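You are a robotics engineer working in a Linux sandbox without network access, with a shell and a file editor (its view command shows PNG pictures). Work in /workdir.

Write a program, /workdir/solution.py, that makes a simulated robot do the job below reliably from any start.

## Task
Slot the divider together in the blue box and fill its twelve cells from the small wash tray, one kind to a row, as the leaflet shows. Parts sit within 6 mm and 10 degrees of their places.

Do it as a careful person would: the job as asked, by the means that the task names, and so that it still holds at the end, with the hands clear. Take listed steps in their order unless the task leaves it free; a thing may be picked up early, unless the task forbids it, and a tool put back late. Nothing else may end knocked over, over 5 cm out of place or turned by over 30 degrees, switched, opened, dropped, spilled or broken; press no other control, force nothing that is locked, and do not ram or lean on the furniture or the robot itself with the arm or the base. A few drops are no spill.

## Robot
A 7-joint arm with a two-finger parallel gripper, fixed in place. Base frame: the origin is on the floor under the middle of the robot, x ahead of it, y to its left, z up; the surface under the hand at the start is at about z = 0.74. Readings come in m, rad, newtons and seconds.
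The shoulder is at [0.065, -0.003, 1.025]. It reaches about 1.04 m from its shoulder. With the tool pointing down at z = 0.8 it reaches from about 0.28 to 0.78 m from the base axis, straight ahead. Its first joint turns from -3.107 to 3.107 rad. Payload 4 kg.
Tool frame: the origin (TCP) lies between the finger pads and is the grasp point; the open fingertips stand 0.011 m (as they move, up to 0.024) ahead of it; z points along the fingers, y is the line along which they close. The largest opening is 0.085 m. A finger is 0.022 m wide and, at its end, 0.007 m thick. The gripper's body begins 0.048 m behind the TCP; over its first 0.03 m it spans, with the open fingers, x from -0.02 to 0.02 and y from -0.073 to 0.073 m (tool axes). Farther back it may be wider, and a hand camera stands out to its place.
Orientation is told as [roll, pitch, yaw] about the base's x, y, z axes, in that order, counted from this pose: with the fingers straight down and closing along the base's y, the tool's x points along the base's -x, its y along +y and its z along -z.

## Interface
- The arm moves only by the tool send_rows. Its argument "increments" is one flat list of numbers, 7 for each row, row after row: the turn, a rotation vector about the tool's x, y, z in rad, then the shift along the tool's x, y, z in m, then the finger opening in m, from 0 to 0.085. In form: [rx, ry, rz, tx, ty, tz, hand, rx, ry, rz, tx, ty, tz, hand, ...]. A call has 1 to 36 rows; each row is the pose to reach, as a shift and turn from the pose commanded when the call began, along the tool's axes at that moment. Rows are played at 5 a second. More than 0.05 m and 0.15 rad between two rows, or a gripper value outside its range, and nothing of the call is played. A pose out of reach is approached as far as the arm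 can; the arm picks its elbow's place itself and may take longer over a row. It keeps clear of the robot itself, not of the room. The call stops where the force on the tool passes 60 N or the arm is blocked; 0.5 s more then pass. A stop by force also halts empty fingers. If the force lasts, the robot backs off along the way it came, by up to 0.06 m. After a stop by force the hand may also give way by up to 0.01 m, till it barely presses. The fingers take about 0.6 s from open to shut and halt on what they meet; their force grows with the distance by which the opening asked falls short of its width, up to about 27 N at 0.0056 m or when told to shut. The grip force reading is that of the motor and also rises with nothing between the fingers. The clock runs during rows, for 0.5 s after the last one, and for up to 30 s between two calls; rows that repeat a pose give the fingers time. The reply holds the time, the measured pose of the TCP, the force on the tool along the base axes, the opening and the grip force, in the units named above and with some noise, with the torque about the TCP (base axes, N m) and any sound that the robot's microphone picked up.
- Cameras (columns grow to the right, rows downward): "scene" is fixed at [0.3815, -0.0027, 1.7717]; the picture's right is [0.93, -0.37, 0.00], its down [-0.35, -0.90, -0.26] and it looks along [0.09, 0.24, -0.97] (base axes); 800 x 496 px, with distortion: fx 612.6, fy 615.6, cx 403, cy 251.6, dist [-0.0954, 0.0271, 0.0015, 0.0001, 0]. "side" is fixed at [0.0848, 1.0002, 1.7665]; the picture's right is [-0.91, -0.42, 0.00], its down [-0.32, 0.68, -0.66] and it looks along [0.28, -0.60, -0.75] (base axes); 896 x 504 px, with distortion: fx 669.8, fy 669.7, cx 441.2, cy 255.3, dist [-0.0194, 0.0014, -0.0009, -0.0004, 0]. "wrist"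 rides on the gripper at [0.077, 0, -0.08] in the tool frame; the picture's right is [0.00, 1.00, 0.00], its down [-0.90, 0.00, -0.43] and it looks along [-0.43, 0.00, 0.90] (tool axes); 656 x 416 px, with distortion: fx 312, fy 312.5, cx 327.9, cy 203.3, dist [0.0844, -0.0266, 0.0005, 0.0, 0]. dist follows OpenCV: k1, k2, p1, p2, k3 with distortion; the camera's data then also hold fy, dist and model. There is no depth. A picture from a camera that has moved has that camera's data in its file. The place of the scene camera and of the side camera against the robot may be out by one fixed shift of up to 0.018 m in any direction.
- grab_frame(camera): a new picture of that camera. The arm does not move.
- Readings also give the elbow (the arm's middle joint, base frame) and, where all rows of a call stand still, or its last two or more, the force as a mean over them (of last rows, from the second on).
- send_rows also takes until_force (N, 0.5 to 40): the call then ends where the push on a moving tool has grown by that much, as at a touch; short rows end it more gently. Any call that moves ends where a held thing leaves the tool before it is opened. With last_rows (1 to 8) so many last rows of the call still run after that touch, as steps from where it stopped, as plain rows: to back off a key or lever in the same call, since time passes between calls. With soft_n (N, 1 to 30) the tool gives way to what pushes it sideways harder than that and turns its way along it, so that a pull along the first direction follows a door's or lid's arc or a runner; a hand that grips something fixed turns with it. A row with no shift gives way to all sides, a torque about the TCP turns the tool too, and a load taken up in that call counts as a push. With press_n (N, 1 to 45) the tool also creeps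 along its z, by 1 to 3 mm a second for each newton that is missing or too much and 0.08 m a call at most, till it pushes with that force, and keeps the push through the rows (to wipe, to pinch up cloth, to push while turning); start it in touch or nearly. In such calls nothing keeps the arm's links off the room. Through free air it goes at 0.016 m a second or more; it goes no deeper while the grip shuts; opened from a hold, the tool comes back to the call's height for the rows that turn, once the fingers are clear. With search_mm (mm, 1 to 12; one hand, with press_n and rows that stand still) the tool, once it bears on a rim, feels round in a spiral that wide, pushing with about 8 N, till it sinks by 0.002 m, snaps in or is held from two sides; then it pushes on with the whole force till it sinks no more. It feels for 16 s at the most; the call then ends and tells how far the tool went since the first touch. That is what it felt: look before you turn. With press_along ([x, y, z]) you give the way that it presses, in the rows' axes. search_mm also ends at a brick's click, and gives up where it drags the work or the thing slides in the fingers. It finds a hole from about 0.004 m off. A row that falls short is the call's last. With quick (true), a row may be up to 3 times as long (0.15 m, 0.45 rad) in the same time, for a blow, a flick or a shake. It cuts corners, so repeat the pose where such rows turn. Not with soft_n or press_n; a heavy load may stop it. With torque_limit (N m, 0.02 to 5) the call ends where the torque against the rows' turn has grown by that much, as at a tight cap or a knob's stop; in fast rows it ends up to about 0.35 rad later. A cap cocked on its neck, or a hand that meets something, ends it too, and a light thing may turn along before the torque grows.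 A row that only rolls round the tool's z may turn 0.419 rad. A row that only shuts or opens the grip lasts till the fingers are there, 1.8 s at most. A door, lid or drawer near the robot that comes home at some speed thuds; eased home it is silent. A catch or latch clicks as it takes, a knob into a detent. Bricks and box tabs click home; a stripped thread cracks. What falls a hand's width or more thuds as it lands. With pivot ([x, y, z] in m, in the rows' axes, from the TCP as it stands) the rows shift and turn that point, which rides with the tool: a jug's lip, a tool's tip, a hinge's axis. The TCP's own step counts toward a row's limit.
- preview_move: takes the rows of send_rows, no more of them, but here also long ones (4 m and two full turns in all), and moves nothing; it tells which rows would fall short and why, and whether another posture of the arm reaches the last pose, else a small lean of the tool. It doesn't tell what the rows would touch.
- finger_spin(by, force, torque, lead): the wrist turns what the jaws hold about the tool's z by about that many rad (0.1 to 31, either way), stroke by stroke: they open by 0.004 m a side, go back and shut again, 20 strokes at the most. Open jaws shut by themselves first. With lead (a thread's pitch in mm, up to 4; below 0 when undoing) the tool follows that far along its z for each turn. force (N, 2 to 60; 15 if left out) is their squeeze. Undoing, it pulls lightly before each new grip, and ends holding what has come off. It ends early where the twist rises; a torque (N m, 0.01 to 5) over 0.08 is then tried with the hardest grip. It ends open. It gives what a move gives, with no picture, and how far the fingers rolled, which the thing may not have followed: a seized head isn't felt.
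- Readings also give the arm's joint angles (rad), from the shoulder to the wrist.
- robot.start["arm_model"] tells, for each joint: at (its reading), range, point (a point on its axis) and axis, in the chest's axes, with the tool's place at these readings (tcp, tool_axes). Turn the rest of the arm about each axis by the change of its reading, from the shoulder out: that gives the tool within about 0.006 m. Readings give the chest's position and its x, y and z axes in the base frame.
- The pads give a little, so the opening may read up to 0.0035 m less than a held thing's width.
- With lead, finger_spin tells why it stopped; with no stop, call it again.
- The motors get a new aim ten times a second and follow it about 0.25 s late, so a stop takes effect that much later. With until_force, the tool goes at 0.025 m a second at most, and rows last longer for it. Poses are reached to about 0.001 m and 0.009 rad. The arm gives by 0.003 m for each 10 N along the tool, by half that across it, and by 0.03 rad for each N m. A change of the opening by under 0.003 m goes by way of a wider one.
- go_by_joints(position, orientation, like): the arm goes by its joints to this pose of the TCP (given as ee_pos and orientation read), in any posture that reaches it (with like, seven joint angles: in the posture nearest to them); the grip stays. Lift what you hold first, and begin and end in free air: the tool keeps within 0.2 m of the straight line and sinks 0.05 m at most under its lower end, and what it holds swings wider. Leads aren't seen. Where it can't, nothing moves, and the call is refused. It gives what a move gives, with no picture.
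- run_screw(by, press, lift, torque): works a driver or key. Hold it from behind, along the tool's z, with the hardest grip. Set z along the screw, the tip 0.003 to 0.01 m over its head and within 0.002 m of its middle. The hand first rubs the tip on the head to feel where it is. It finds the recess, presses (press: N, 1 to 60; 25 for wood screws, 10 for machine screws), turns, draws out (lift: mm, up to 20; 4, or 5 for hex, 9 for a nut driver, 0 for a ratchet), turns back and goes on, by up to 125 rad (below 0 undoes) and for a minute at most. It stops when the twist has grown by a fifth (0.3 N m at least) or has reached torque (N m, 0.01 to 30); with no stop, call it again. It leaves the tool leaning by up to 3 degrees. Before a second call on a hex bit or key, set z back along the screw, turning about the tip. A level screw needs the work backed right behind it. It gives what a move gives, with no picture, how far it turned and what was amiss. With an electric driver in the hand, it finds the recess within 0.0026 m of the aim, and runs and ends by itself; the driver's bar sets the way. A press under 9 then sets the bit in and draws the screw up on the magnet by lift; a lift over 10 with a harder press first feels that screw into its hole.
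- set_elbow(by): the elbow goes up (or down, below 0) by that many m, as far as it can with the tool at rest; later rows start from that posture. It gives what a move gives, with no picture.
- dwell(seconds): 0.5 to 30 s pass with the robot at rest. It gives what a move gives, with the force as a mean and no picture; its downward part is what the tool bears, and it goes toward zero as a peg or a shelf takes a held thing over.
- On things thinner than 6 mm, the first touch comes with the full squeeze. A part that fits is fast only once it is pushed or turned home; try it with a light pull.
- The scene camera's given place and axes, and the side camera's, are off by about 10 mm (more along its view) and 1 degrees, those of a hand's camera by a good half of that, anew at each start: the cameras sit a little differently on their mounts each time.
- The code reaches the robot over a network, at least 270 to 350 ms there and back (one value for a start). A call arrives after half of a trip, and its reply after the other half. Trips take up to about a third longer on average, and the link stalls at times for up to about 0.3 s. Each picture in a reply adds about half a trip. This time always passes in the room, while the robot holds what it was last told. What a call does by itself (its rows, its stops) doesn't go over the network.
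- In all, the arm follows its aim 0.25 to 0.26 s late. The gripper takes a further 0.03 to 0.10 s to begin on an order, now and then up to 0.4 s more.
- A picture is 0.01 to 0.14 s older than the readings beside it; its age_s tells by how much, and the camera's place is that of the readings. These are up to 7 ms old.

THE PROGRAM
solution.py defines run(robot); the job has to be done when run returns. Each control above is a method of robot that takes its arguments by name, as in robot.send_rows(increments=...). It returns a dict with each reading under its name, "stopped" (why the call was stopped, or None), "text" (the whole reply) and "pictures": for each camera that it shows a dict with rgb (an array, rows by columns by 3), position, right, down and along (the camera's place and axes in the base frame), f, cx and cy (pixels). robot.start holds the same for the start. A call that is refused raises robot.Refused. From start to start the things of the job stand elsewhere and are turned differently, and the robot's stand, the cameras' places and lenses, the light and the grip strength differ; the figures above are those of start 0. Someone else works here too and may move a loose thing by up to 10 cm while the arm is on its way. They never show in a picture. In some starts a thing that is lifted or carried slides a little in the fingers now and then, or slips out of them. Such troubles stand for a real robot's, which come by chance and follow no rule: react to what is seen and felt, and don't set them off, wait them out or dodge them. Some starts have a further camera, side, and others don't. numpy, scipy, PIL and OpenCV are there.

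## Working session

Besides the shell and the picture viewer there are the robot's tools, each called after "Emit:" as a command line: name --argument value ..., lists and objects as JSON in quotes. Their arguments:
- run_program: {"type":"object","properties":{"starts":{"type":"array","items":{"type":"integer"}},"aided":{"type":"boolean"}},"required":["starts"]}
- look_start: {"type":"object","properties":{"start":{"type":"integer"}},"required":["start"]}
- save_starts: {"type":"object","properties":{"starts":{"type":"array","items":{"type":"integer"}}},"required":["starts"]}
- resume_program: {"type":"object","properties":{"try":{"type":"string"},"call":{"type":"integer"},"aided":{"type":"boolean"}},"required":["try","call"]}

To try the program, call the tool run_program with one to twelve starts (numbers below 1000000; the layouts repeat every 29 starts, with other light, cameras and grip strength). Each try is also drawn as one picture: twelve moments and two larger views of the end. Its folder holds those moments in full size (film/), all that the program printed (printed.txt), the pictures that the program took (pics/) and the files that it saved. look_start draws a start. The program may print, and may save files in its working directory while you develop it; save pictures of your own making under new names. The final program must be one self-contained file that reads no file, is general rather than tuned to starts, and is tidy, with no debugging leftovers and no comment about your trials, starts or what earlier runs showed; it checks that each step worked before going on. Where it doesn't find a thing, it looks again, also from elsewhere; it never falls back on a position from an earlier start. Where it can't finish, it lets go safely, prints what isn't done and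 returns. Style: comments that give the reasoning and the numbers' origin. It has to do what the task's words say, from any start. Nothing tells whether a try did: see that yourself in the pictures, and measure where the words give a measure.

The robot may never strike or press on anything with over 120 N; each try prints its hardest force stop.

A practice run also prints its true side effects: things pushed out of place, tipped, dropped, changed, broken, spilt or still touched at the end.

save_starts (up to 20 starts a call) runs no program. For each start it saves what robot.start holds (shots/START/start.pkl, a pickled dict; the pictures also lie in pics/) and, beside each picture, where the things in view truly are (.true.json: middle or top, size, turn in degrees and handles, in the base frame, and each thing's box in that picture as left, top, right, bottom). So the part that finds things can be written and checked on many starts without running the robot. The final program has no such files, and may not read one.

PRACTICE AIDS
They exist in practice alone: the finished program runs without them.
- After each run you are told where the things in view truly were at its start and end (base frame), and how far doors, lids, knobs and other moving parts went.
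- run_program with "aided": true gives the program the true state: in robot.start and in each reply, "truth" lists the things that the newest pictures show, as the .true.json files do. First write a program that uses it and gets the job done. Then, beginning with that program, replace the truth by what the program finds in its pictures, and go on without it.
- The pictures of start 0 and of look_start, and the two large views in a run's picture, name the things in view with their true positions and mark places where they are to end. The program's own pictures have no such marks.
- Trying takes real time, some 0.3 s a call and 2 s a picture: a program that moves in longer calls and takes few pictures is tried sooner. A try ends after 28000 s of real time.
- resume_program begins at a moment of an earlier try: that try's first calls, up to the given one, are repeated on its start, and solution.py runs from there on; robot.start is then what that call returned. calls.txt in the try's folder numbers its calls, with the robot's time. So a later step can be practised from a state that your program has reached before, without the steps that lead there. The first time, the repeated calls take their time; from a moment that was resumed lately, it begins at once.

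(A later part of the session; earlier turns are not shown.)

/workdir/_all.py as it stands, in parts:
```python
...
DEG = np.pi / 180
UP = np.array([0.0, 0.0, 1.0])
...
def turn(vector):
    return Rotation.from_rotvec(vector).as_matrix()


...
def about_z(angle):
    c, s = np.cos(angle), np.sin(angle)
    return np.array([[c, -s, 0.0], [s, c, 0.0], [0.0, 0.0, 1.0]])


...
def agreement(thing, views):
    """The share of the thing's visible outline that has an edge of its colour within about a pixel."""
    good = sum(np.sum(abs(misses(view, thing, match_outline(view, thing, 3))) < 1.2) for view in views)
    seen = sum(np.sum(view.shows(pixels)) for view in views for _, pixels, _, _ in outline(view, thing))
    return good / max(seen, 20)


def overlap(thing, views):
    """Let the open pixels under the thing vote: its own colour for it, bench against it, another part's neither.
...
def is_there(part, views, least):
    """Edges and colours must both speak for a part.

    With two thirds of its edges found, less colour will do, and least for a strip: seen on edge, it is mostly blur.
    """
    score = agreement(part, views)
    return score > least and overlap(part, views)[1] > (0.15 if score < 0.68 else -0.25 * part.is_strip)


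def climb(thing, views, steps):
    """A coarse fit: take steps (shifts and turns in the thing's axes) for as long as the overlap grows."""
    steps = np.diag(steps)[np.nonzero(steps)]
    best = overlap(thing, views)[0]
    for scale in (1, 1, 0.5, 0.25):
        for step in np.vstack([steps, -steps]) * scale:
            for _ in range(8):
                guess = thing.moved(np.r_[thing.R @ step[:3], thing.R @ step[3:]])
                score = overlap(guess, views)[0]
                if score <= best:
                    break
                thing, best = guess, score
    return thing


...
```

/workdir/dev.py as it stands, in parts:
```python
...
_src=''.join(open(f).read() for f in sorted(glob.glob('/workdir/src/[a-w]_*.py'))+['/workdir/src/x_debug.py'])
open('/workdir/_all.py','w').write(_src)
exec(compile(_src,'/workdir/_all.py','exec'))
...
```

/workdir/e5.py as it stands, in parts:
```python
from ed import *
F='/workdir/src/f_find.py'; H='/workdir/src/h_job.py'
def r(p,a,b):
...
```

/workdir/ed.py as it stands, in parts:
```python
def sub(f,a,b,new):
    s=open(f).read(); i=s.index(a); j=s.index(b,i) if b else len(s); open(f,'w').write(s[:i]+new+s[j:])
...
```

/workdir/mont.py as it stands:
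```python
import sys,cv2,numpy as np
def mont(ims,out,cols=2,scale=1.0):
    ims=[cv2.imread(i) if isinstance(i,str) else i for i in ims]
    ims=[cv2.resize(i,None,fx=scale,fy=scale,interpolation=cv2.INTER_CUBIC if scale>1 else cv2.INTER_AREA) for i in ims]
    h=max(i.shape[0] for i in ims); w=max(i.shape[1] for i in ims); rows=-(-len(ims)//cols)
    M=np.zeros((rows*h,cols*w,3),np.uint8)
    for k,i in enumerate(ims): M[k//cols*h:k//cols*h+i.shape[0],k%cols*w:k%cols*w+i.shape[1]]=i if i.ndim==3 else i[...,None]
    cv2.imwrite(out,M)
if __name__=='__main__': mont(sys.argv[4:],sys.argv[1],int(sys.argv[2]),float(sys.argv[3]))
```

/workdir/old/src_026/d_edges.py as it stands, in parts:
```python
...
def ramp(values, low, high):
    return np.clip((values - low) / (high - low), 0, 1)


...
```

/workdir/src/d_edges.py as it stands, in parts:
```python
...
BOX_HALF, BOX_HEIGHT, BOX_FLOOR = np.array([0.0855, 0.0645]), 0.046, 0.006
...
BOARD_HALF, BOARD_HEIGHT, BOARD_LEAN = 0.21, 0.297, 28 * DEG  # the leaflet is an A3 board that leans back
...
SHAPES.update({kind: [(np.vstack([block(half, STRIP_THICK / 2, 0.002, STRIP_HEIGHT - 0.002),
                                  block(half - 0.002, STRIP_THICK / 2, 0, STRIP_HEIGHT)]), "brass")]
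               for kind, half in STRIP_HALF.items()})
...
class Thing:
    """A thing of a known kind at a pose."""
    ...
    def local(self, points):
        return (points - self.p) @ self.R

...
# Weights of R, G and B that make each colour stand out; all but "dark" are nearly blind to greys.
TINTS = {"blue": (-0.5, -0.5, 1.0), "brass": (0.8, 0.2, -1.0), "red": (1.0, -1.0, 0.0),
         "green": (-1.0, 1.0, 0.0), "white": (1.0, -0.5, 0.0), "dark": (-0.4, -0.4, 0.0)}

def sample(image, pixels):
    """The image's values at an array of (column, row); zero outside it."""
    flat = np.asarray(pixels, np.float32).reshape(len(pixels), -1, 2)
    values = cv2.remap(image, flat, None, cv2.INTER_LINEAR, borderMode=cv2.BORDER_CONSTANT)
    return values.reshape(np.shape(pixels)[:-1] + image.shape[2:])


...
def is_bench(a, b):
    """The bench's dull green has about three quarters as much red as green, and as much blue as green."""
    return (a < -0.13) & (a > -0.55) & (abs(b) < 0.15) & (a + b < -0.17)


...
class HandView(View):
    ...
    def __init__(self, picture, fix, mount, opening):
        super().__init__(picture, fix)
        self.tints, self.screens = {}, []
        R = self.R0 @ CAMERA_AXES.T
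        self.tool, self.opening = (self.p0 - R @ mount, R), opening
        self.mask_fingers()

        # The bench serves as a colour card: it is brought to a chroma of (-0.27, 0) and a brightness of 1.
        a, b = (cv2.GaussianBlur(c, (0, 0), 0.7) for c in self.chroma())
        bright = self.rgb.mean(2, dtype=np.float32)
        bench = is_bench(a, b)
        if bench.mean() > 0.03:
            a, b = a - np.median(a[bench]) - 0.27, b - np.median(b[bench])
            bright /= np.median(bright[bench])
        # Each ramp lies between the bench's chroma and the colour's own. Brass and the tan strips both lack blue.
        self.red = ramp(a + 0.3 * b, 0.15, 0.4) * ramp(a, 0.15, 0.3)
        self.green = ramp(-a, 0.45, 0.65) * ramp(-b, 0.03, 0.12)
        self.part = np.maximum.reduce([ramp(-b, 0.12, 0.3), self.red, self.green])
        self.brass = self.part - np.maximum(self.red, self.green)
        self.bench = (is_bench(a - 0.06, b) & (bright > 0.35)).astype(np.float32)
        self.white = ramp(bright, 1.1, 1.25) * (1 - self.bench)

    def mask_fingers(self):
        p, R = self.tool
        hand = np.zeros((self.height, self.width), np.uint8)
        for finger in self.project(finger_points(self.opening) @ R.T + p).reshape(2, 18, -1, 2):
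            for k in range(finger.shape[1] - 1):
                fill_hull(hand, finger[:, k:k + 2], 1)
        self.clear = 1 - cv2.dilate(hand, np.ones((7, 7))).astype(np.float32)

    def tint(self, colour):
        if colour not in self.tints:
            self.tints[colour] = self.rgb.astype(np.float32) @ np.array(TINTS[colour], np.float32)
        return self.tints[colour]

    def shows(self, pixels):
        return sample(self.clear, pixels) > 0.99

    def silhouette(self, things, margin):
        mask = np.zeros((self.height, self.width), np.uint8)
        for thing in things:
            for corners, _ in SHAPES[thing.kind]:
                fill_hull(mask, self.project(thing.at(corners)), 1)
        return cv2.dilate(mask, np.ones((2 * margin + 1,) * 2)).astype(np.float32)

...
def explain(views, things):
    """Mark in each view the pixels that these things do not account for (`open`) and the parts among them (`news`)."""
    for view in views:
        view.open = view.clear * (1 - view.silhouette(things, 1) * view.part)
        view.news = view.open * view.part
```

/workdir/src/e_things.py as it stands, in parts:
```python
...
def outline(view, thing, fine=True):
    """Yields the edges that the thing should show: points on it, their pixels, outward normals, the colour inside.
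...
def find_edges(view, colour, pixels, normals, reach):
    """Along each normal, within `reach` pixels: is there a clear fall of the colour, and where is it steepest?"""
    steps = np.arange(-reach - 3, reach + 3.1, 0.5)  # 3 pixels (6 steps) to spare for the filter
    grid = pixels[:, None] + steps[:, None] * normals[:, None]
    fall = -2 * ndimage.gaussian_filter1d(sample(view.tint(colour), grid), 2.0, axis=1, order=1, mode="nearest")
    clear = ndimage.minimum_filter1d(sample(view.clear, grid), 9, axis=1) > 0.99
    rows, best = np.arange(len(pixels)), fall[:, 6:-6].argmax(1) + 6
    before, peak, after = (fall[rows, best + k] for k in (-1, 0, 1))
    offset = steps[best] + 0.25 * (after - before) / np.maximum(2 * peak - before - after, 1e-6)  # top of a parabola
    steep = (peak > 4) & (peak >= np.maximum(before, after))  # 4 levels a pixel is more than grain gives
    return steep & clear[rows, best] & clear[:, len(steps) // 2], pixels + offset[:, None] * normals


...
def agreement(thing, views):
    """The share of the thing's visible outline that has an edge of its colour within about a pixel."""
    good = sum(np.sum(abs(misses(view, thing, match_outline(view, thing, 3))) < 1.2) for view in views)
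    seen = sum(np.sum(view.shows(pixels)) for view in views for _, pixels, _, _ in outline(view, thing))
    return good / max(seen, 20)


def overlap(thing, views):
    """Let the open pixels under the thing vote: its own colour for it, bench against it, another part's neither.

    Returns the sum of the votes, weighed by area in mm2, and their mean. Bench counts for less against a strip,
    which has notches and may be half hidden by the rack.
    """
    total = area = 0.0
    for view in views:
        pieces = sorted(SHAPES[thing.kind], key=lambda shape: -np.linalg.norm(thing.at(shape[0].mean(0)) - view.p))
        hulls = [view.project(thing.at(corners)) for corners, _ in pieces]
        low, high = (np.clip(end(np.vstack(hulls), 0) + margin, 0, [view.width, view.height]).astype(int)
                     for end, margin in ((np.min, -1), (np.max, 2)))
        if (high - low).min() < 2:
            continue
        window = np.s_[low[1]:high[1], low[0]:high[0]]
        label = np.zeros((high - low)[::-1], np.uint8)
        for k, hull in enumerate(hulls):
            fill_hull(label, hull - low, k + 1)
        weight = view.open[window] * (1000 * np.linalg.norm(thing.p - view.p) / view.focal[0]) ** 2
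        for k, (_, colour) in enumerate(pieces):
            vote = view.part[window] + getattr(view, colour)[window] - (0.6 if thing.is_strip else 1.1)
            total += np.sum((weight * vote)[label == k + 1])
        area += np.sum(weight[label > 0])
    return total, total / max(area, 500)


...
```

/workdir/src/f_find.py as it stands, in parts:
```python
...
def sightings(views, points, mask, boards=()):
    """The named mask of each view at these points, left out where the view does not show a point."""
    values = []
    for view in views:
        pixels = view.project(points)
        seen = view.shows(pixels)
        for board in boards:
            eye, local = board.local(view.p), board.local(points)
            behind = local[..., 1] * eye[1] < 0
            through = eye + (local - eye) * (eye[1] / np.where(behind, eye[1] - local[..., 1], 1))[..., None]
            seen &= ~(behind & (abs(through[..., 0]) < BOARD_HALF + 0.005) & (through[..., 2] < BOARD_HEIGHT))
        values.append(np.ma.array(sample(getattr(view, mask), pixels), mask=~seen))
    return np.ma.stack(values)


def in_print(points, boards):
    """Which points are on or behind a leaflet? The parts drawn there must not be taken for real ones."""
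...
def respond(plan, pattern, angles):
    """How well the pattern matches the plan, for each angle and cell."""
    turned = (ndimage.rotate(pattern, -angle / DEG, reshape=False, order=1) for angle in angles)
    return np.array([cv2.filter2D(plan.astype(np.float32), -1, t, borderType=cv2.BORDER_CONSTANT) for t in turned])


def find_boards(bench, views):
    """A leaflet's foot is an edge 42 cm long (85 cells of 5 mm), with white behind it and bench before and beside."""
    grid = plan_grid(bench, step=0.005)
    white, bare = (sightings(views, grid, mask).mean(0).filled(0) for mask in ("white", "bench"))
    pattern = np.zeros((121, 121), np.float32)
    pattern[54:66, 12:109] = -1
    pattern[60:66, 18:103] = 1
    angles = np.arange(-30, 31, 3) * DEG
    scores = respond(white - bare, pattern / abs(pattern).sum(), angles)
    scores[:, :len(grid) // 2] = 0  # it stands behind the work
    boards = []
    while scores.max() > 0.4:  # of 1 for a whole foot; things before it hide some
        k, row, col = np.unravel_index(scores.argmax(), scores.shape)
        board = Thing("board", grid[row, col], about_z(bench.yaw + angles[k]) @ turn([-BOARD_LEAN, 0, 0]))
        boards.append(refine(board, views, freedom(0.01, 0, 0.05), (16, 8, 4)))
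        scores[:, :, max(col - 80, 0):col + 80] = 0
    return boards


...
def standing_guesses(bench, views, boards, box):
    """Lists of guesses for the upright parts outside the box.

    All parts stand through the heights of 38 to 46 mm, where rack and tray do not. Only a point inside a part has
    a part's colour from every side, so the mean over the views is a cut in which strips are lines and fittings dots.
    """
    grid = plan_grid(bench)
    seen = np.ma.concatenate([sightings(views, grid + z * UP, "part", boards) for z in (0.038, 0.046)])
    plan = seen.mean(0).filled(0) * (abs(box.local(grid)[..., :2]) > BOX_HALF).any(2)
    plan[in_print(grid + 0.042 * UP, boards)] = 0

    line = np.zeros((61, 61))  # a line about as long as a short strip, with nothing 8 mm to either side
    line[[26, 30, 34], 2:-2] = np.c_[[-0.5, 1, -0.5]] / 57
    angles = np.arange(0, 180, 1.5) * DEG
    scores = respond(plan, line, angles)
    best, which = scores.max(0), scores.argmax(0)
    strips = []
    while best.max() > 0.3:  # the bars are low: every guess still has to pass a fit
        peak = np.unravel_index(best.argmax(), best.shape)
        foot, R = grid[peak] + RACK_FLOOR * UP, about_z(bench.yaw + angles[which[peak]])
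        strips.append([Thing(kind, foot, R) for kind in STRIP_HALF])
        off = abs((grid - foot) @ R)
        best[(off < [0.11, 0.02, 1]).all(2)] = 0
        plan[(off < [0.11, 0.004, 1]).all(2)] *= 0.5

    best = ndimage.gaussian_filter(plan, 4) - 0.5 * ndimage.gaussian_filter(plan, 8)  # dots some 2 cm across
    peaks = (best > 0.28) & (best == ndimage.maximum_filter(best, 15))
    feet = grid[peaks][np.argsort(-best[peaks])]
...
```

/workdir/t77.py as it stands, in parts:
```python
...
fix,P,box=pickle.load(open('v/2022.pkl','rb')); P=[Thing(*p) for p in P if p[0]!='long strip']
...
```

View /workdir/v/a.png

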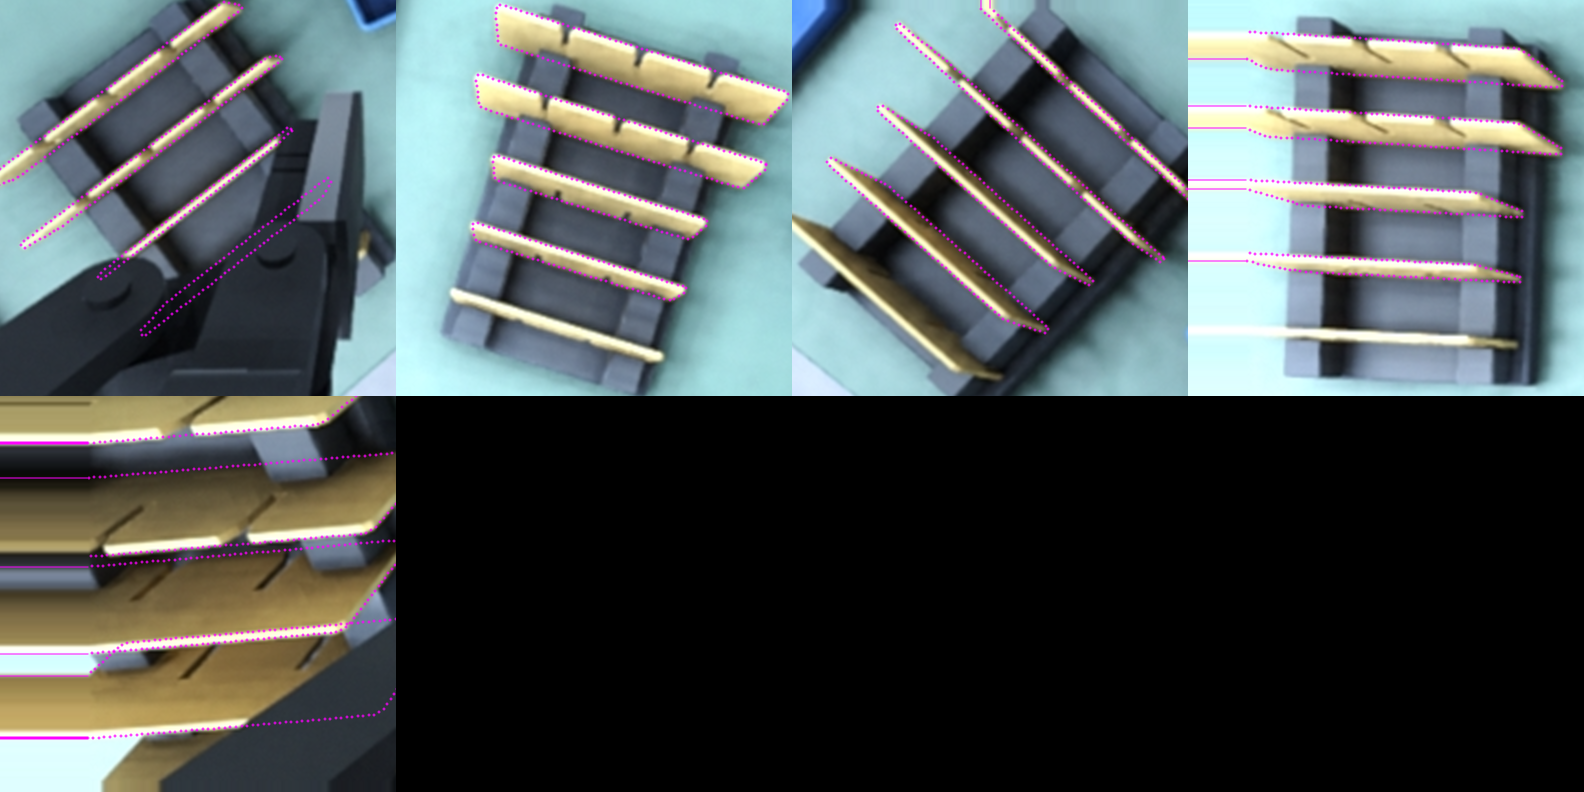

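```bash
cd /workdir && cat ed.py && cp -r src old/src_037 && python - <<'E'
def rep(p,old,new):
    s=open(p).read(); assert s.count(old)==1,(p,old,s.count(old)); open(p,'w').write(s.replace(old,new))
D,E,F,H='src/d_edges.py','src/e_things.py','src/f_find.py','src/h_job.py'
rep(D,'STRIP_HEIGHT)]), "brass")]','STRIP_HEIGHT)]), "card")]')
rep(D,'''TINTS = {"blue": (-0.5, -0.5, 1.0), "brass": (0.8, 0.2, -1.0), "red": (1.0, -1.0, 0.0),
''','''TINTS = {"blue": (-0.5, -0.5, 1.0), "brass": (0.8, 0.2, -1.0), "card": (0.8, 0.2, -1.0), "red": (1.0, -1.0, 0.0),
''')
rep(D,"self.tints, self.screens = {}, []","self.masks, self.screens = {}, []")
rep(D,'''        self.red = ramp(a + 0.3 * b, 0.15, 0.4) * ramp(a, 0.15, 0.3)
        self.green = ramp(-a, 0.45, 0.65) * ramp(-b, 0.03, 0.12)
        self.part = np.maximum.reduce([ramp(-b, 0.12, 0.3), self.red, self.green])
        self.brass = self.part - np.maximum(self.red, self.green)
        self.bench = (is_bench(a - 0.06, b) & (bright > 0.35)).astype(np.float32)
        self.white = ramp(bright, 1.1, 1.25) * (1 - self.bench)
''','''        red = ramp(a + 0.3 * b, 0.15, 0.4) * ramp(a, 0.15, 0.3)
        green = ramp(-a, 0.45, 0.65) * ramp(-b, 0.03, 0.12)
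        part = np.maximum.reduce([ramp(-b, 0.12, 0.3), red, green])
        brass = part - np.maximum(red, green)
        bench = is_bench(a - 0.06, b) & (bright > 0.35)
        white = ramp(bright, 1.1, 1.25) * ~bench
        # Strong light bleaches a strip's top edge: a streak under 9 pixels wide, its red at the end of the range.
        streak = cv2.morphologyEx(self.rgb[..., 0], cv2.MORPH_TOPHAT, np.ones((9, 9)))
        glare = ramp(self.rgb[..., 0], 225.0, 250.0) * ramp(streak, 20.0, 50.0) * (b < 0.05)
        self.store(red=red, green=green, part=part, brass=brass, bench=bench, white=white, glare=glare,
                   card=np.maximum(brass, glare))

    def store(self, **masks):
        """Masks are kept as bytes, since a survey holds over a hundred of them."""
        self.masks.update({name: np.round(255.0 * mask).astype(np.uint8) for name, mask in masks.items()})

    def mask(self, name, window=...):
        return self.masks[name][window] / np.float32(255)
''')
rep(D,'''    def tint(self, colour):
        if colour not in self.tints:
            self.tints[colour] = self.rgb.astype(np.float32) @ np.array(TINTS[colour], np.float32)
        return self.tints[colour]
''','''    def tint(self, colour, pixels):
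        """How strongly the pixels show a colour. Glare is given the tint that well-lit card has, some 85 levels."""
        tint = sample(self.rgb, pixels) @ np.array(TINTS[colour])
        return np.maximum(tint, sample(self.masks["glare"], pixels) - 170.0) if colour == "card" else tint
''')
rep(D,'''        view.open = view.clear * (1 - view.silhouette(things, 1) * view.part)
        view.news = view.open * view.part
''','''        part = view.mask("part")
        unexplained = view.clear * (1 - view.silhouette(things, 1) * part)
        view.store(open=unexplained, news=unexplained * part)
''')
rep(E,"sample(view.tint(colour), grid)","view.tint(colour, grid)")
rep(E,"view.open[window] * (1000",'view.mask("open", window) * (1000')
rep(E,"view.part[window] + getattr(view, colour)[window]",'view.mask("part", window) + view.mask(colour, window)')
rep(E,'''    seen = sum(np.sum(view.shows(pixels)) for view in views for _, pixels, _, _ in outline(view, thing))
''','''    seen = sum(np.sum(view.shows([pixels - 2 * normals, pixels + 2 * normals]).all(0))  # an edge needs both its sides
               for view in views for _, pixels, normals, _ in outline(view, thing))
''')
rep(F,"sample(getattr(view, mask), pixels)","sample(view.mask(mask), pixels)")
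rep(F,'''    """How well the pattern matches the plan, for each angle and cell."""
    turned = (ndimage.rotate(pattern, -angle / DEG, reshape=False, order=1) for angle in angles)
    return np.array([cv2.filter2D(plan.astype(np.float32), -1, t, borderType=cv2.BORDER_CONSTANT) for t in turned])
''','''    """For each cell of the plan: how well the pattern matches there at best, and at which of the angles."""
    best, best_angle = np.full(plan.shape, -np.inf), np.zeros(plan.shape)
    for angle in angles:
        turned = ndimage.rotate(pattern, -angle / DEG, reshape=False, order=1)
        score = cv2.filter2D(plan.astype(np.float32), -1, turned, borderType=cv2.BORDER_CONSTANT)
        best_angle[score > best] = angle
        best = np.maximum(best, score)
    return best, best_angle
''')
rep(F,'''    angles = np.arange(-30, 31, 3) * DEG
    scores = respond(white - bare, pattern / abs(pattern).sum(), angles)
    scores[:, :len(grid) // 2] = 0  # it stands behind the work
''','''    scores, angles = respond(white - bare, pattern / abs(pattern).sum(), np.arange(-30, 31, 3) * DEG)
    scores[:len(grid) // 2] = 0  # it stands behind the work
''')
rep(F,'''        k, row, col = np.unravel_index(scores.argmax(), scores.shape)
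        board = Thing("board", grid[row, col], about_z(bench.yaw + angles[k]) @ turn([-BOARD_LEAN, 0, 0]))
''','''        row, col = np.unravel_index(scores.argmax(), scores.shape)
        board = Thing("board", grid[row, col], about_z(bench.yaw + angles[row, col]) @ turn([-BOARD_LEAN, 0, 0]))
''')
rep(F,"scores[:, :, max(col - 80, 0):col + 80] = 0","scores[:, max(col - 80, 0):col + 80] = 0")
rep(F,'''    seen = np.ma.concatenate([sightings(views, grid + z * UP, "part", boards) for z in (0.038, 0.046)])
    plan = seen.mean(0).filled(0) * (abs(box.local(grid)[..., :2]) > BOX_HALF).any(2)
    plan[in_print(grid + 0.042 * UP, boards)] = 0

''','''    outside = (abs(box.local(grid)[..., :2]) > BOX_HALF).any(2) & ~in_print(grid + 0.042 * UP, boards)

    def cut(mask):
        seen = np.ma.concatenate([sightings(views, grid + z * UP, mask, boards) for z in (0.038, 0.046)])
        return seen.mean(0).filled(0) * outside

''')
rep(F,'''    angles = np.arange(0, 180, 1.5) * DEG
    scores = respond(plan, line, angles)
    best, which = scores.max(0), scores.argmax(0)
    strips = []
''','''    best, angles = respond(cut("card"), line, np.arange(0, 180, 1.5) * DEG)
    strips, plan = [], cut("part")
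''')
rep(F,"angles[which[peak]]","angles[peak]")
E
grep -n "def ramp" -A3 src/*.py; ./py t77.py | cut -c1-200; ./py t78.py '037_*' '031_*' | tee v/after.txt | grep -v "'long strip': 2, 'short strip': 3} \[\]\|'short strip': 3, 'long strip': 2} \[\]" | cut -c1-220
```

```text
def sub(f,a,b,new):
    s=open(f).read(); i=s.index(a); j=s.index(b,i) if b else len(s); open(f,'w').write(s[:i]+new+s[j:])
def rep(f,a,b):
    s=open(f).read(); assert a in s,(f,a); open(f,'w').write(s.replace(a,b))
A,B,C,D,E,F,G,H=['/workdir/src/'+n+'.py' for n in 'a_geom b_arm c_move d_edges e_things f_find g_plan h_job'.split()]
src/a_geom.py:71:def ramp(values, low, high):
src/a_geom.py-72-    """A soft threshold: 0 at low, 1 at high."""
src/a_geom.py-73-    return np.clip((values - low) / (high - low), 0, 1)
src/a_geom.py-74-
[185.61 592.61 752.  ] short strip [-0.05 -0.03  0.  ] 0.6576923076923077 0.6508081004008126 [np.float64(0.5307692307692308), np.float64(0.7846153846153846)] [np.float64(0.5230769230769231), np.float6
[220.93 606.7  752.  ] short strip [-0.08  0.04  0.  ] 0.8773946360153256 0.791737330278456 [np.float64(0.7923076923076923), np.float64(0.9618320610687023)] [np.float64(0.7923076923076923), np.float64
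[255.74 620.84 752.  ] short strip [-0.27 -0.54  0.  ] 0.6804511278195489 0.7149409117210458 [np.float64(0.8244274809160306), np.float64(0.5407407407407407)] [np.float64(0.7251908396946565), np.float6
060 [-0.94 -0.33  0.  ] 0.9865470852017937 [-0.94 -0.33  0.  ] -0.0897011337867075 0.9865470852017937 -0.0266, 0.0005, 0.0, 0], "model": "radial", "age_s": 0.041}
089 [-0.89 -0.09  0.  ] 0.971830985915493 [-0.9  -0.09  0.  ] -0.057580998760142096 0.971830985915493  -0.0266, 0.0005, 0.0, 0], "model": "radial", "age_s": 0.04}
094 [-0.93 -0.31  0.  ] 0.9750889679715302 [-0.93 -0.31  0.  ] -0.07381744014444323 0.9750889679715302 -0.0266, 0.0005, 0.0, 0], "model": "radial", "age_s": 0.046}
107 [-1.17 -0.57  0.  ] 0.9954954954954955 [-1.17 -0.57  0.  ] -0.009956211468036174 0.9954954954954955 -0.0266, 0.0005, 0.0, 0], "model": "radial", "age_s": 0.024}
141 [-1.12 -0.53  0.  ] 0.9742647058823529 [-1.12 -0.53  0.  ] 0.0036756697971091126 0.9742647058823529 -0.0266, 0.0005, 0.0, 0], "model": "radial", "age_s": 0.044}
145 [-1.48 -0.69  0.  ] 0.9788135593220338 [-1.48 -0.69  0.  ] 0.0133007781691844 0.9788135593220338 -0.0266, 0.0005, 0.0, 0], "model": "radial", "age_s": 0.043}
147 [ 0.03 -0.66  0.  ] 0.9172413793103448 [ 0.03 -0.66  0.  ] -0.024503894146353126 0.9206896551724137 -0.0266, 0.0005, 0.0, 0], "model": "radial", "age_s": 0.026}
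150 [ 1.55 -0.54  0.  ] 0.9596774193548387 [ 1.55 -0.54  0.  ] 0.06991427698469747 0.9596774193548387 -0.0266, 0.0005, 0.0, 0], "model": "radial", "age_s": 0.026}
runs/031_start2001 SURVEY done 0 parts {'red nipple': 4, 'green coupling': 4, 'hose tail': 4, 'short strip': 3, 'long strip': 3} []
   strips [[0.92, 0.94, 0.91, 0.87, 0.9, 0.69], [0.81, 0.9, 0.97, 0.8, 0.95, -0.12]] fittings min [0.77 0.61] 12.8s peak 214
   strips [[0.91, 0.91, 0.84, 0.82, 0.75], [0.98, 0.97, 0.95, 0.96, 0.94]] fittings min [0.8  0.47] 13.4s peak 227
   strips [[0.87, 0.95, 0.91, 0.9, 0.9], [0.99, 0.96, 0.86, 0.82, 0.78]] fittings min [0.75 0.56] 12.0s peak 230
runs/031_start2004       try fit_standing hose tail [0.83 0.32 0.74] 0.0 [0.44 0.77]
      try fit_fallen red nipple [0.82 0.31 0.76] 96.851 [0.98 0.84]
SURVEY done 0 parts {'green coupling': 4, 'hose tail': 4, 'red nipple': 4, 'short strip': 4, 'long strip': 2} [('red nipple', 97)]
   strips [[0.9, 0.92, 0.85, 0.88, 0.84, 0.7], [0.94, 0.9, 0.96, 0.97, 1.03, -0.13]] fittings min [0.83 0.5 ] 19.0s peak 227
runs/031_start2005       try fit_standing long strip [-0.15  1.04  0.75] 0.0 [ 0.41 -0.52]
   strips [[0.75, 0.88, 0.84, 0.82, 0.84], [0.87, 0.76, 0.8, 0.82, 0.92]] fittings min [0.79 0.41] 12.9s peak 230
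runs/031_start2006       try fit_standing long strip [0.58 0.82 0.75] 0.0 [ 0.51 -0.28]
   strips [[0.9, 0.89, 0.89, 0.87, 0.87], [0.96, 0.89, 0.93, 0.99, 1.06]] fittings min [0.79 0.66] 13.1s peak 227
runs/031_start2007       try fit_standing long strip [0.11 0.93 0.75] 0.0 [ 0.38 -0.4 ]
   strips [[0.86, 0.93, 0.88, 0.93, 0.92], [1.01, 1.04, 0.96, 1.08, 1.09]] fittings min [0.79 0.59] 10.5s peak 230
   strips [[0.91, 0.92, 0.83, 0.82, 0.92], [0.91, 1.04, 1.07, 1.02, 1.01]] fittings min [0.77 0.6 ] 10.4s peak 230
runs/031_start2009       try fit_fallen green coupling [0.49 0.22 0.76] 99.012 [0.76 0.57]
SURVEY done 0 parts {'green coupling': 4, 'hose tail': 4, 'red nipple': 4, 'long strip': 2, 'short strip': 3} [('green coupling', 99)]
   strips [[0.9, 0.91, 0.88, 0.8, 0.88], [1.02, 0.85, 0.99, 0.95, 0.93]] fittings min [0.76 0.51] 15.5s peak 230
runs/031_start2010       try fit_standing long strip [0.48 0.81 0.75] 0.0 [ 0.47 -0.46]
   strips [[0.85, 0.91, 0.9, 0.88, 0.9], [0.87, 1.03, 1.01, 0.98, 0.89]] fittings min [0.74 0.38] 9.5s peak 230
runs/037_start2011       try fit_standing long strip [0.01 0.89 0.75] 0.0 [ 0.51 -0.32]
   strips [[0.8, 0.92, 0.9, 0.79, 0.75], [1.11, 1.09, 1.11, 1.08, 0.99]] fittings min [0.86 0.69] 11.2s peak 230
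   strips [[0.86, 0.84, 0.82, 0.9, 0.73], [0.83, 0.93, 0.95, 0.68, 0.78]] fittings min [0.72 0.4 ] 11.5s peak 230
   strips [[0.9, 0.9, 0.8, 0.92, 0.83], [0.76, 0.81, 0.78, 0.86, 0.79]] fittings min [0.81 0.55] 9.5s peak 230
   strips [[0.92, 0.95, 0.8, 0.82, 0.85], [0.84, 0.77, 0.84, 0.81, 0.85]] fittings min [0.82 0.51] 10.0s peak 230
   strips [[0.94, 0.82, 0.76, 0.92, 0.88], [0.91, 0.87, 0.9, 0.94, 0.85]] fittings min [0.74 0.52] 10.4s peak 230
   strips [[0.93, 0.91, 0.86, 0.82, 0.9], [0.71, 0.62, 0.88, 0.8, 0.88]] fittings min [0.83 0.54] 9.0s peak 230
   strips [[0.89, 0.81, 0.8, 0.9, 0.93], [0.99, 0.93, 0.93, 1.1, 1.08]] fittings min [0.86 0.56] 9.8s peak 230
runs/037_start2018       try fit_standing long strip [0.39 0.47 0.75] 0.0 [ 0.47 -0.38]
SURVEY done 0 parts {'red nipple': 4, 'green coupling': 4, 'hose tail': 4, 'short strip': 4, 'long strip': 2} []
   strips [[0.77, 0.89, 0.92, 0.9, 0.9, 0.69], [0.96, 0.99, 0.95, 0.82, 0.8, -0.09]] fittings min [0.8  0.58] 11.0s peak 230
   strips [[0.89, 0.93, 0.93, 0.92, 0.76], [1.0, 0.95, 0.66, 0.86, 0.82]] fittings min [0.84 0.55] 10.4s peak 230
runs/037_start2020 SURVEY done 0 parts {'green coupling': 4, 'red nipple': 4, 'hose tail': 4, 'long strip': 3, 'short strip': 3} []
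   strips [[0.91, 0.91, 0.88, 0.86, 0.86, 0.72], [1.04, 0.96, 1.04, 1.07, 1.04, -0.16]] fittings min [0.64 0.59] 12.8s peak 230
runs/037_start2021       try fit_standing short strip [-0.03  0.85  0.75] 0.0 [ 0.37 -0.36]
   strips [[0.89, 0.85, 0.88, 0.86, 0.9], [1.07, 0.99, 1.06, 0.96, 0.87]] fittings min [0.78 0.51] 11.9s peak 230
runs/037_start2022       try fit_standing short strip [-0.13  1.02  0.75] 0.0 [ 0.44 -0.24]
   strips [[0.82, 0.94, 0.9, 0.85, 0.87], [0.73, 0.86, 0.79, 0.78, 0.79]] fittings min [0.87 0.49] 9.2s peak 230
```

```bash
cd /workdir && python - <<'E'
from ed import *
rep(D,'''        # Strong light bleaches a strip's top edge: a streak under 9 pixels wide, its red at the end of the range.
''','''        # Strong light bleaches a strip's top edge: a streak under 9 pixels wide, its red at the end of the range.
        # Other edges glare too, so in `card` it gets just the value that speaks neither for a strip nor against it.
''')
rep(D,"card=np.maximum(brass, glare))","card=np.maximum(brass, 0.6 * glare))")
sub(E,'''    """Edges and colours must both speak for a part.''','\n\ndef climb','''    """Edges and colours must both speak for a part. A fitting with two thirds of its edges found needs less colour."""
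    score = agreement(part, views)
    return score > least and overlap(part, views)[1] > (0.15 if score < 0.68 or part.is_strip else 0)
''')
E
./py t77.py | cut -c1-100 | head -3; ./py t78.py '037_*' '031_*' | tee v/after.txt | grep -v "'long strip': 2, 'short strip': 3} \[\]\|'short strip': 3, 'long strip': 2} \[\]" | cut -c1-220; cat reg.py | head -60; ls reg | head
```

```text
[185.61 592.61 752.  ] short strip [-0.04 -0.03  0.  ] 0.6538461538461539 0.5863219169581986 [np.flo
[220.93 606.7  752.  ] short strip [-0.08  0.05  0.  ] 0.8773946360153256 0.7096489950105638 [np.flo
[255.74 620.84 752.  ] short strip [-0.27 -0.54  0.  ] 0.6804511278195489 0.6368128434072515 [np.flo
   strips [[0.92, 0.91, 0.92, 0.94, 0.87], [0.9, 0.94, 0.74, 0.84, 0.73]] fittings min [0.77 0.61] 9.8s peak 223
   strips [[0.91, 0.91, 0.84, 0.82, 0.75], [0.98, 0.97, 0.95, 0.96, 0.94]] fittings min [0.8  0.47] 10.3s peak 211
   strips [[0.87, 0.94, 0.91, 0.9, 0.9], [0.98, 0.95, 0.85, 0.81, 0.77]] fittings min [0.75 0.56] 9.7s peak 223
runs/031_start2004       try fit_standing hose tail [0.83 0.32 0.74] 0.0 [0.44 0.77]
      try fit_fallen red nipple [0.82 0.31 0.76] 96.851 [0.98 0.84]
SURVEY done 0 parts {'green coupling': 4, 'hose tail': 4, 'red nipple': 4, 'short strip': 3, 'long strip': 2} [('red nipple', 97)]
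   strips [[0.9, 0.92, 0.85, 0.88, 0.84], [0.89, 0.85, 0.92, 0.93, 1.0]] fittings min [0.83 0.5 ] 13.9s peak 224
   strips [[0.75, 0.88, 0.84, 0.82, 0.84], [0.85, 0.75, 0.79, 0.79, 0.91]] fittings min [0.79 0.41] 10.8s peak 223
runs/031_start2006       try fit_standing long strip [0.58 0.81 0.75] 0.0 [ 0.55 -0.39]
   strips [[0.9, 0.89, 0.89, 0.87, 0.87], [0.95, 0.89, 0.92, 0.99, 1.06]] fittings min [0.79 0.66] 12.6s peak 224
runs/031_start2007       try fit_standing long strip [0.13 0.9  0.75] 0.0 [ 0.36 -0.49]
   strips [[0.86, 0.88, 0.92, 0.93, 0.93], [0.97, 0.91, 1.07, 0.99, 1.05]] fittings min [0.79 0.59] 10.3s peak 223
   strips [[0.92, 0.92, 0.82, 0.89, 0.83], [0.9, 1.04, 1.02, 1.04, 1.06]] fittings min [0.77 0.6 ] 10.2s peak 224
runs/031_start2009       try fit_fallen green coupling [0.49 0.22 0.76] 99.012 [0.76 0.57]
SURVEY done 0 parts {'green coupling': 4, 'hose tail': 4, 'red nipple': 4, 'long strip': 2, 'short strip': 3} [('green coupling', 99)]
   strips [[0.9, 0.88, 0.9, 0.8, 0.87], [1.01, 0.99, 0.83, 0.94, 0.92]] fittings min [0.76 0.51] 15.5s peak 223
   strips [[0.85, 0.91, 0.9, 0.88, 0.9], [0.87, 1.03, 1.01, 0.98, 0.89]] fittings min [0.74 0.38] 9.5s peak 224
runs/037_start2011       try fit_standing long strip [0.01 0.88 0.75] 0.0 [ 0.49 -0.44]
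   strips [[0.8, 0.94, 0.9, 0.79, 0.76], [1.1, 1.03, 1.1, 1.06, 0.96]] fittings min [0.86 0.69] 11.1s peak 223
   strips [[0.86, 0.84, 0.82, 0.9, 0.73], [0.83, 0.93, 0.95, 0.68, 0.78]] fittings min [0.72 0.4 ] 11.9s peak 224
   strips [[0.9, 0.9, 0.8, 0.92, 0.83], [0.79, 0.74, 0.76, 0.84, 0.78]] fittings min [0.81 0.55] 10.1s peak 223
   strips [[0.92, 0.95, 0.81, 0.82, 0.85], [0.81, 0.74, 0.81, 0.77, 0.83]] fittings min [0.82 0.51] 10.3s peak 224
   strips [[0.92, 0.81, 0.76, 0.92, 0.88], [0.92, 0.84, 0.86, 0.91, 0.82]] fittings min [0.74 0.52] 11.3s peak 223
   strips [[0.86, 0.94, 0.9, 0.91, 0.82], [0.84, 0.62, 0.84, 0.52, 0.74]] fittings min [0.83 0.54] 9.8s peak 224
   strips [[0.81, 0.89, 0.81, 0.9, 0.93], [0.91, 0.98, 0.91, 1.1, 1.07]] fittings min [0.86 0.56] 10.7s peak 224
   strips [[0.89, 0.77, 0.92, 0.9, 0.89], [0.96, 0.91, 0.91, 0.76, 0.75]] fittings min [0.8  0.58] 11.2s peak 224
   strips [[0.89, 0.93, 0.91, 0.92, 0.76], [1.0, 0.95, 0.75, 0.85, 0.81]] fittings min [0.84 0.55] 10.8s peak 224
   strips [[0.91, 0.91, 0.88, 0.86, 0.86], [1.04, 0.95, 1.04, 1.06, 1.04]] fittings min [0.64 0.59] 12.7s peak 233
runs/037_start2021       try fit_standing short strip [-0.03  0.85  0.75] 0.0 [ 0.37 -0.46]
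   strips [[0.89, 0.85, 0.88, 0.86, 0.9], [1.06, 0.98, 1.05, 0.94, 0.85]] fittings min [0.78 0.51] 11.5s peak 230
   strips [[0.94, 0.87, 0.9, 0.85, 0.83], [0.82, 0.73, 0.73, 0.72, 0.65]] fittings min [0.87 0.49] 8.6s peak 233
from dev import *
import dev,re,os,multiprocessing as mp
dev.say=lambda *a:None
def collect():
    for d in sorted(glob.glob('runs/0[1-9]*')):
        if d[5:8]<'014' or not os.path.exists(d+'/out.txt'): continue
        ks=[];last=None;prev=None
        for l in open(d+'/out.txt'):
            if l.startswith('   pic'): last=int(l.split()[1])
            if l.startswith('SURVEY'): ks.append(last)
        ks=[k for k in ks if not os.path.exists(f'reg/{d[5:]}_{k}.pkl')]
        if not ks or glob.glob(f'reg/{d[5:]}_*.pkl'): continue
        D=pickle.load(open(d+'/log.pkl','rb'))
        for k in ks:
            e=max(i for i in range(k) if D['log'][i]['tag']=='survey'); i=e
            while i>=0 and D['log'][i]['tag']=='survey' and e-i<10: i-=1
            L=D['log'][i+1:e+1]+D['log'][k-2:k+1]; T={}
            for r in L[1:]+D['log'][k+1:k+2]:
                for t in r['reading'].get('truth',[]): T[t['name'],tuple(np.round(np.array(t['centre'])/.004))]=t
            key=sorted((t['name'],t['tilt']//20,round(t['centre'][0],1)) for t in T.values())
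            if T and k+1<len(D['log']) and key!=prev: pickle.dump((L,D['log'][k+1]|{'pictures':0},list(T.values())),open(f'reg/{d[5:]}_{k}.pkl','wb'))
            prev=key
def case(f):
    L,n,T=pickle.load(open(f,'rb')); j=Job.__new__(Job)
    j.bench,j.box,j.boards,j.done,j.parts=Thing(*n['bench']),Thing(*n['box']),[Thing(*b) for b in n['boards']],set(L[-1]['done'])&set(n['done']),[]
    V=[view_of(r,n['fix']) for r in L]; j.screen(V,None); return j,V,T
def one(f):
    j,V,T=case(f); t=time.process_time()
    P=find_parts(j.bench,V,j.boards,j.box,j.known_parts(),[seat(j.box,p) for p in PLACES if p not in j.done]); notes=[]
    for p in P:
        e,s=versus(p,[t for t in T if 'box' not in t['name']])
        if e is None:
            if p.kind!='green coupling': notes.append(s)
        else:
            tl=float(s.split('/')[-1]); l=p.lean/DEG; dl=min(abs(l-tl),abs(180-l-tl))
            if np.linalg.norm(e[:3])>6 or e[4] or dl>12: notes.append(s)
    n=len(P)+len(j.done)
    return f[4:-4],n,round(time.process_time()-t),notes,min([p.dbg[0] for p in P]+[1]),min([p.dbg[1] for p in P]+[1])
if __name__=='__main__':
    os.makedirs('reg',exist_ok=True); collect()
    F=sorted(sum((glob.glob(f'reg/{a}*.pkl') for a in sys.argv[1:] or ['']),[]))
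    R=mp.Pool(2).map(one,F,1)
    for r in R:
        if r[1]!=17 or r[3]: print(re.sub(' +',' ',' '.join(map(str,r[:4]))))
    print(len(R),'cases; mean cpu',np.mean([r[2] for r in R]),'least',np.sort([r[4] for r in R])[:6],np.sort([r[5] for r in R])[:6])
014_start17_12.pkl
014_start17_73.pkl
014_start1_111.pkl
014_start1_12.pkl
014_start1_39.pkl
014_start2_12.pkl
014_start2_69.pkl
014_start4_111.pkl
014_start4_12.pkl
014_start4_51.pkl
```

```bash
cd /workdir && ls reg | wc -l && (time ./py reg.py) > v/reg_new.txt 2>&1; cut -c1-260 v/reg_new.txt
```

```text
102
Still running in the background as job /tmp/bash_jobs.1000/03dc576d2fd3 (pid 10621).
```

```bash
cd /workdir && cut -c1-260 v/reg_new.txt; mkdir -p /tmp/oldreg && sed 's#/workdir/src/#/workdir/old/src_037/#g; s#/workdir/_all.py#/tmp/oldreg/_all.py#g' dev.py > /tmp/oldreg/dev.py && cp reg.py mont.py /tmp/oldreg/ && cat py
```

```text
015_start13_73 16 12 []
015_start13_90 16 11 []
016_start9_75 16 13 []
022_start20_68 17 11 ['short strip [ 18.47 -15.66 5.87] yaw -2.1 lean 6/0']
024_start27_154 17 20 ['hose tail [ 4.47 1.36 -12.67] yaw -1.8 lean 152/17']
027_start31_272 16 23 []
027_start31_289 14 24 []
027_start31_324 16 18 []
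027_start39_104 16 8 []
027_start39_70 16 8 []
027_start39_88 16 8 []
027_start53_152 16 17 []
027_start53_90 16 20 []
028_start31_132 15 18 []
028_start31_14 16 23 []
029_start31_14 16 23 []
142 cases; mean cpu 10.443661971830986 least [0.44 0.51 0.52 0.53 0.53 0.56] [0.06 0.1  0.12 0.18 0.19 0.19]

real	12m42.022s
user	24m57.159s
sys	0m7.565s
#!/bin/sh
OMP_NUM_THREADS=1 PYTHONPATH=/workdir:$PYTHONPATH exec python "$@"
```

```bash
cd /workdir && time OMP_NUM_THREADS=1 python /tmp/oldreg/reg.py $(grep '^0' v/reg_new.txt | cut -d' ' -f1) 2>&1 | cut -c1-200
```

```text
015_start13_73 16 11 []
015_start13_90 16 10 []
016_start9_75 16 14 []
022_start20_68 17 10 ['short strip unlisted at [0.36 0.44 0.78] lean 6']
024_start27_154 16 20 []
027_start31_272 16 23 []
027_start31_289 14 24 []
027_start31_324 16 17 []
027_start39_104 16 7 []
027_start39_70 16 8 []
027_start39_88 16 8 []
027_start53_152 16 19 []
027_start53_90 16 22 []
028_start31_132 15 18 []
028_start31_14 16 21 []
029_start31_14 16 21 []
16 cases; mean cpu 15.8125 least [0.51 0.62 0.66 0.67 0.68 0.68] [0.12 0.23 0.27 0.28 0.28 0.28]
real	2m13.484s
user	4m12.291s
sys	0m2.916s
```

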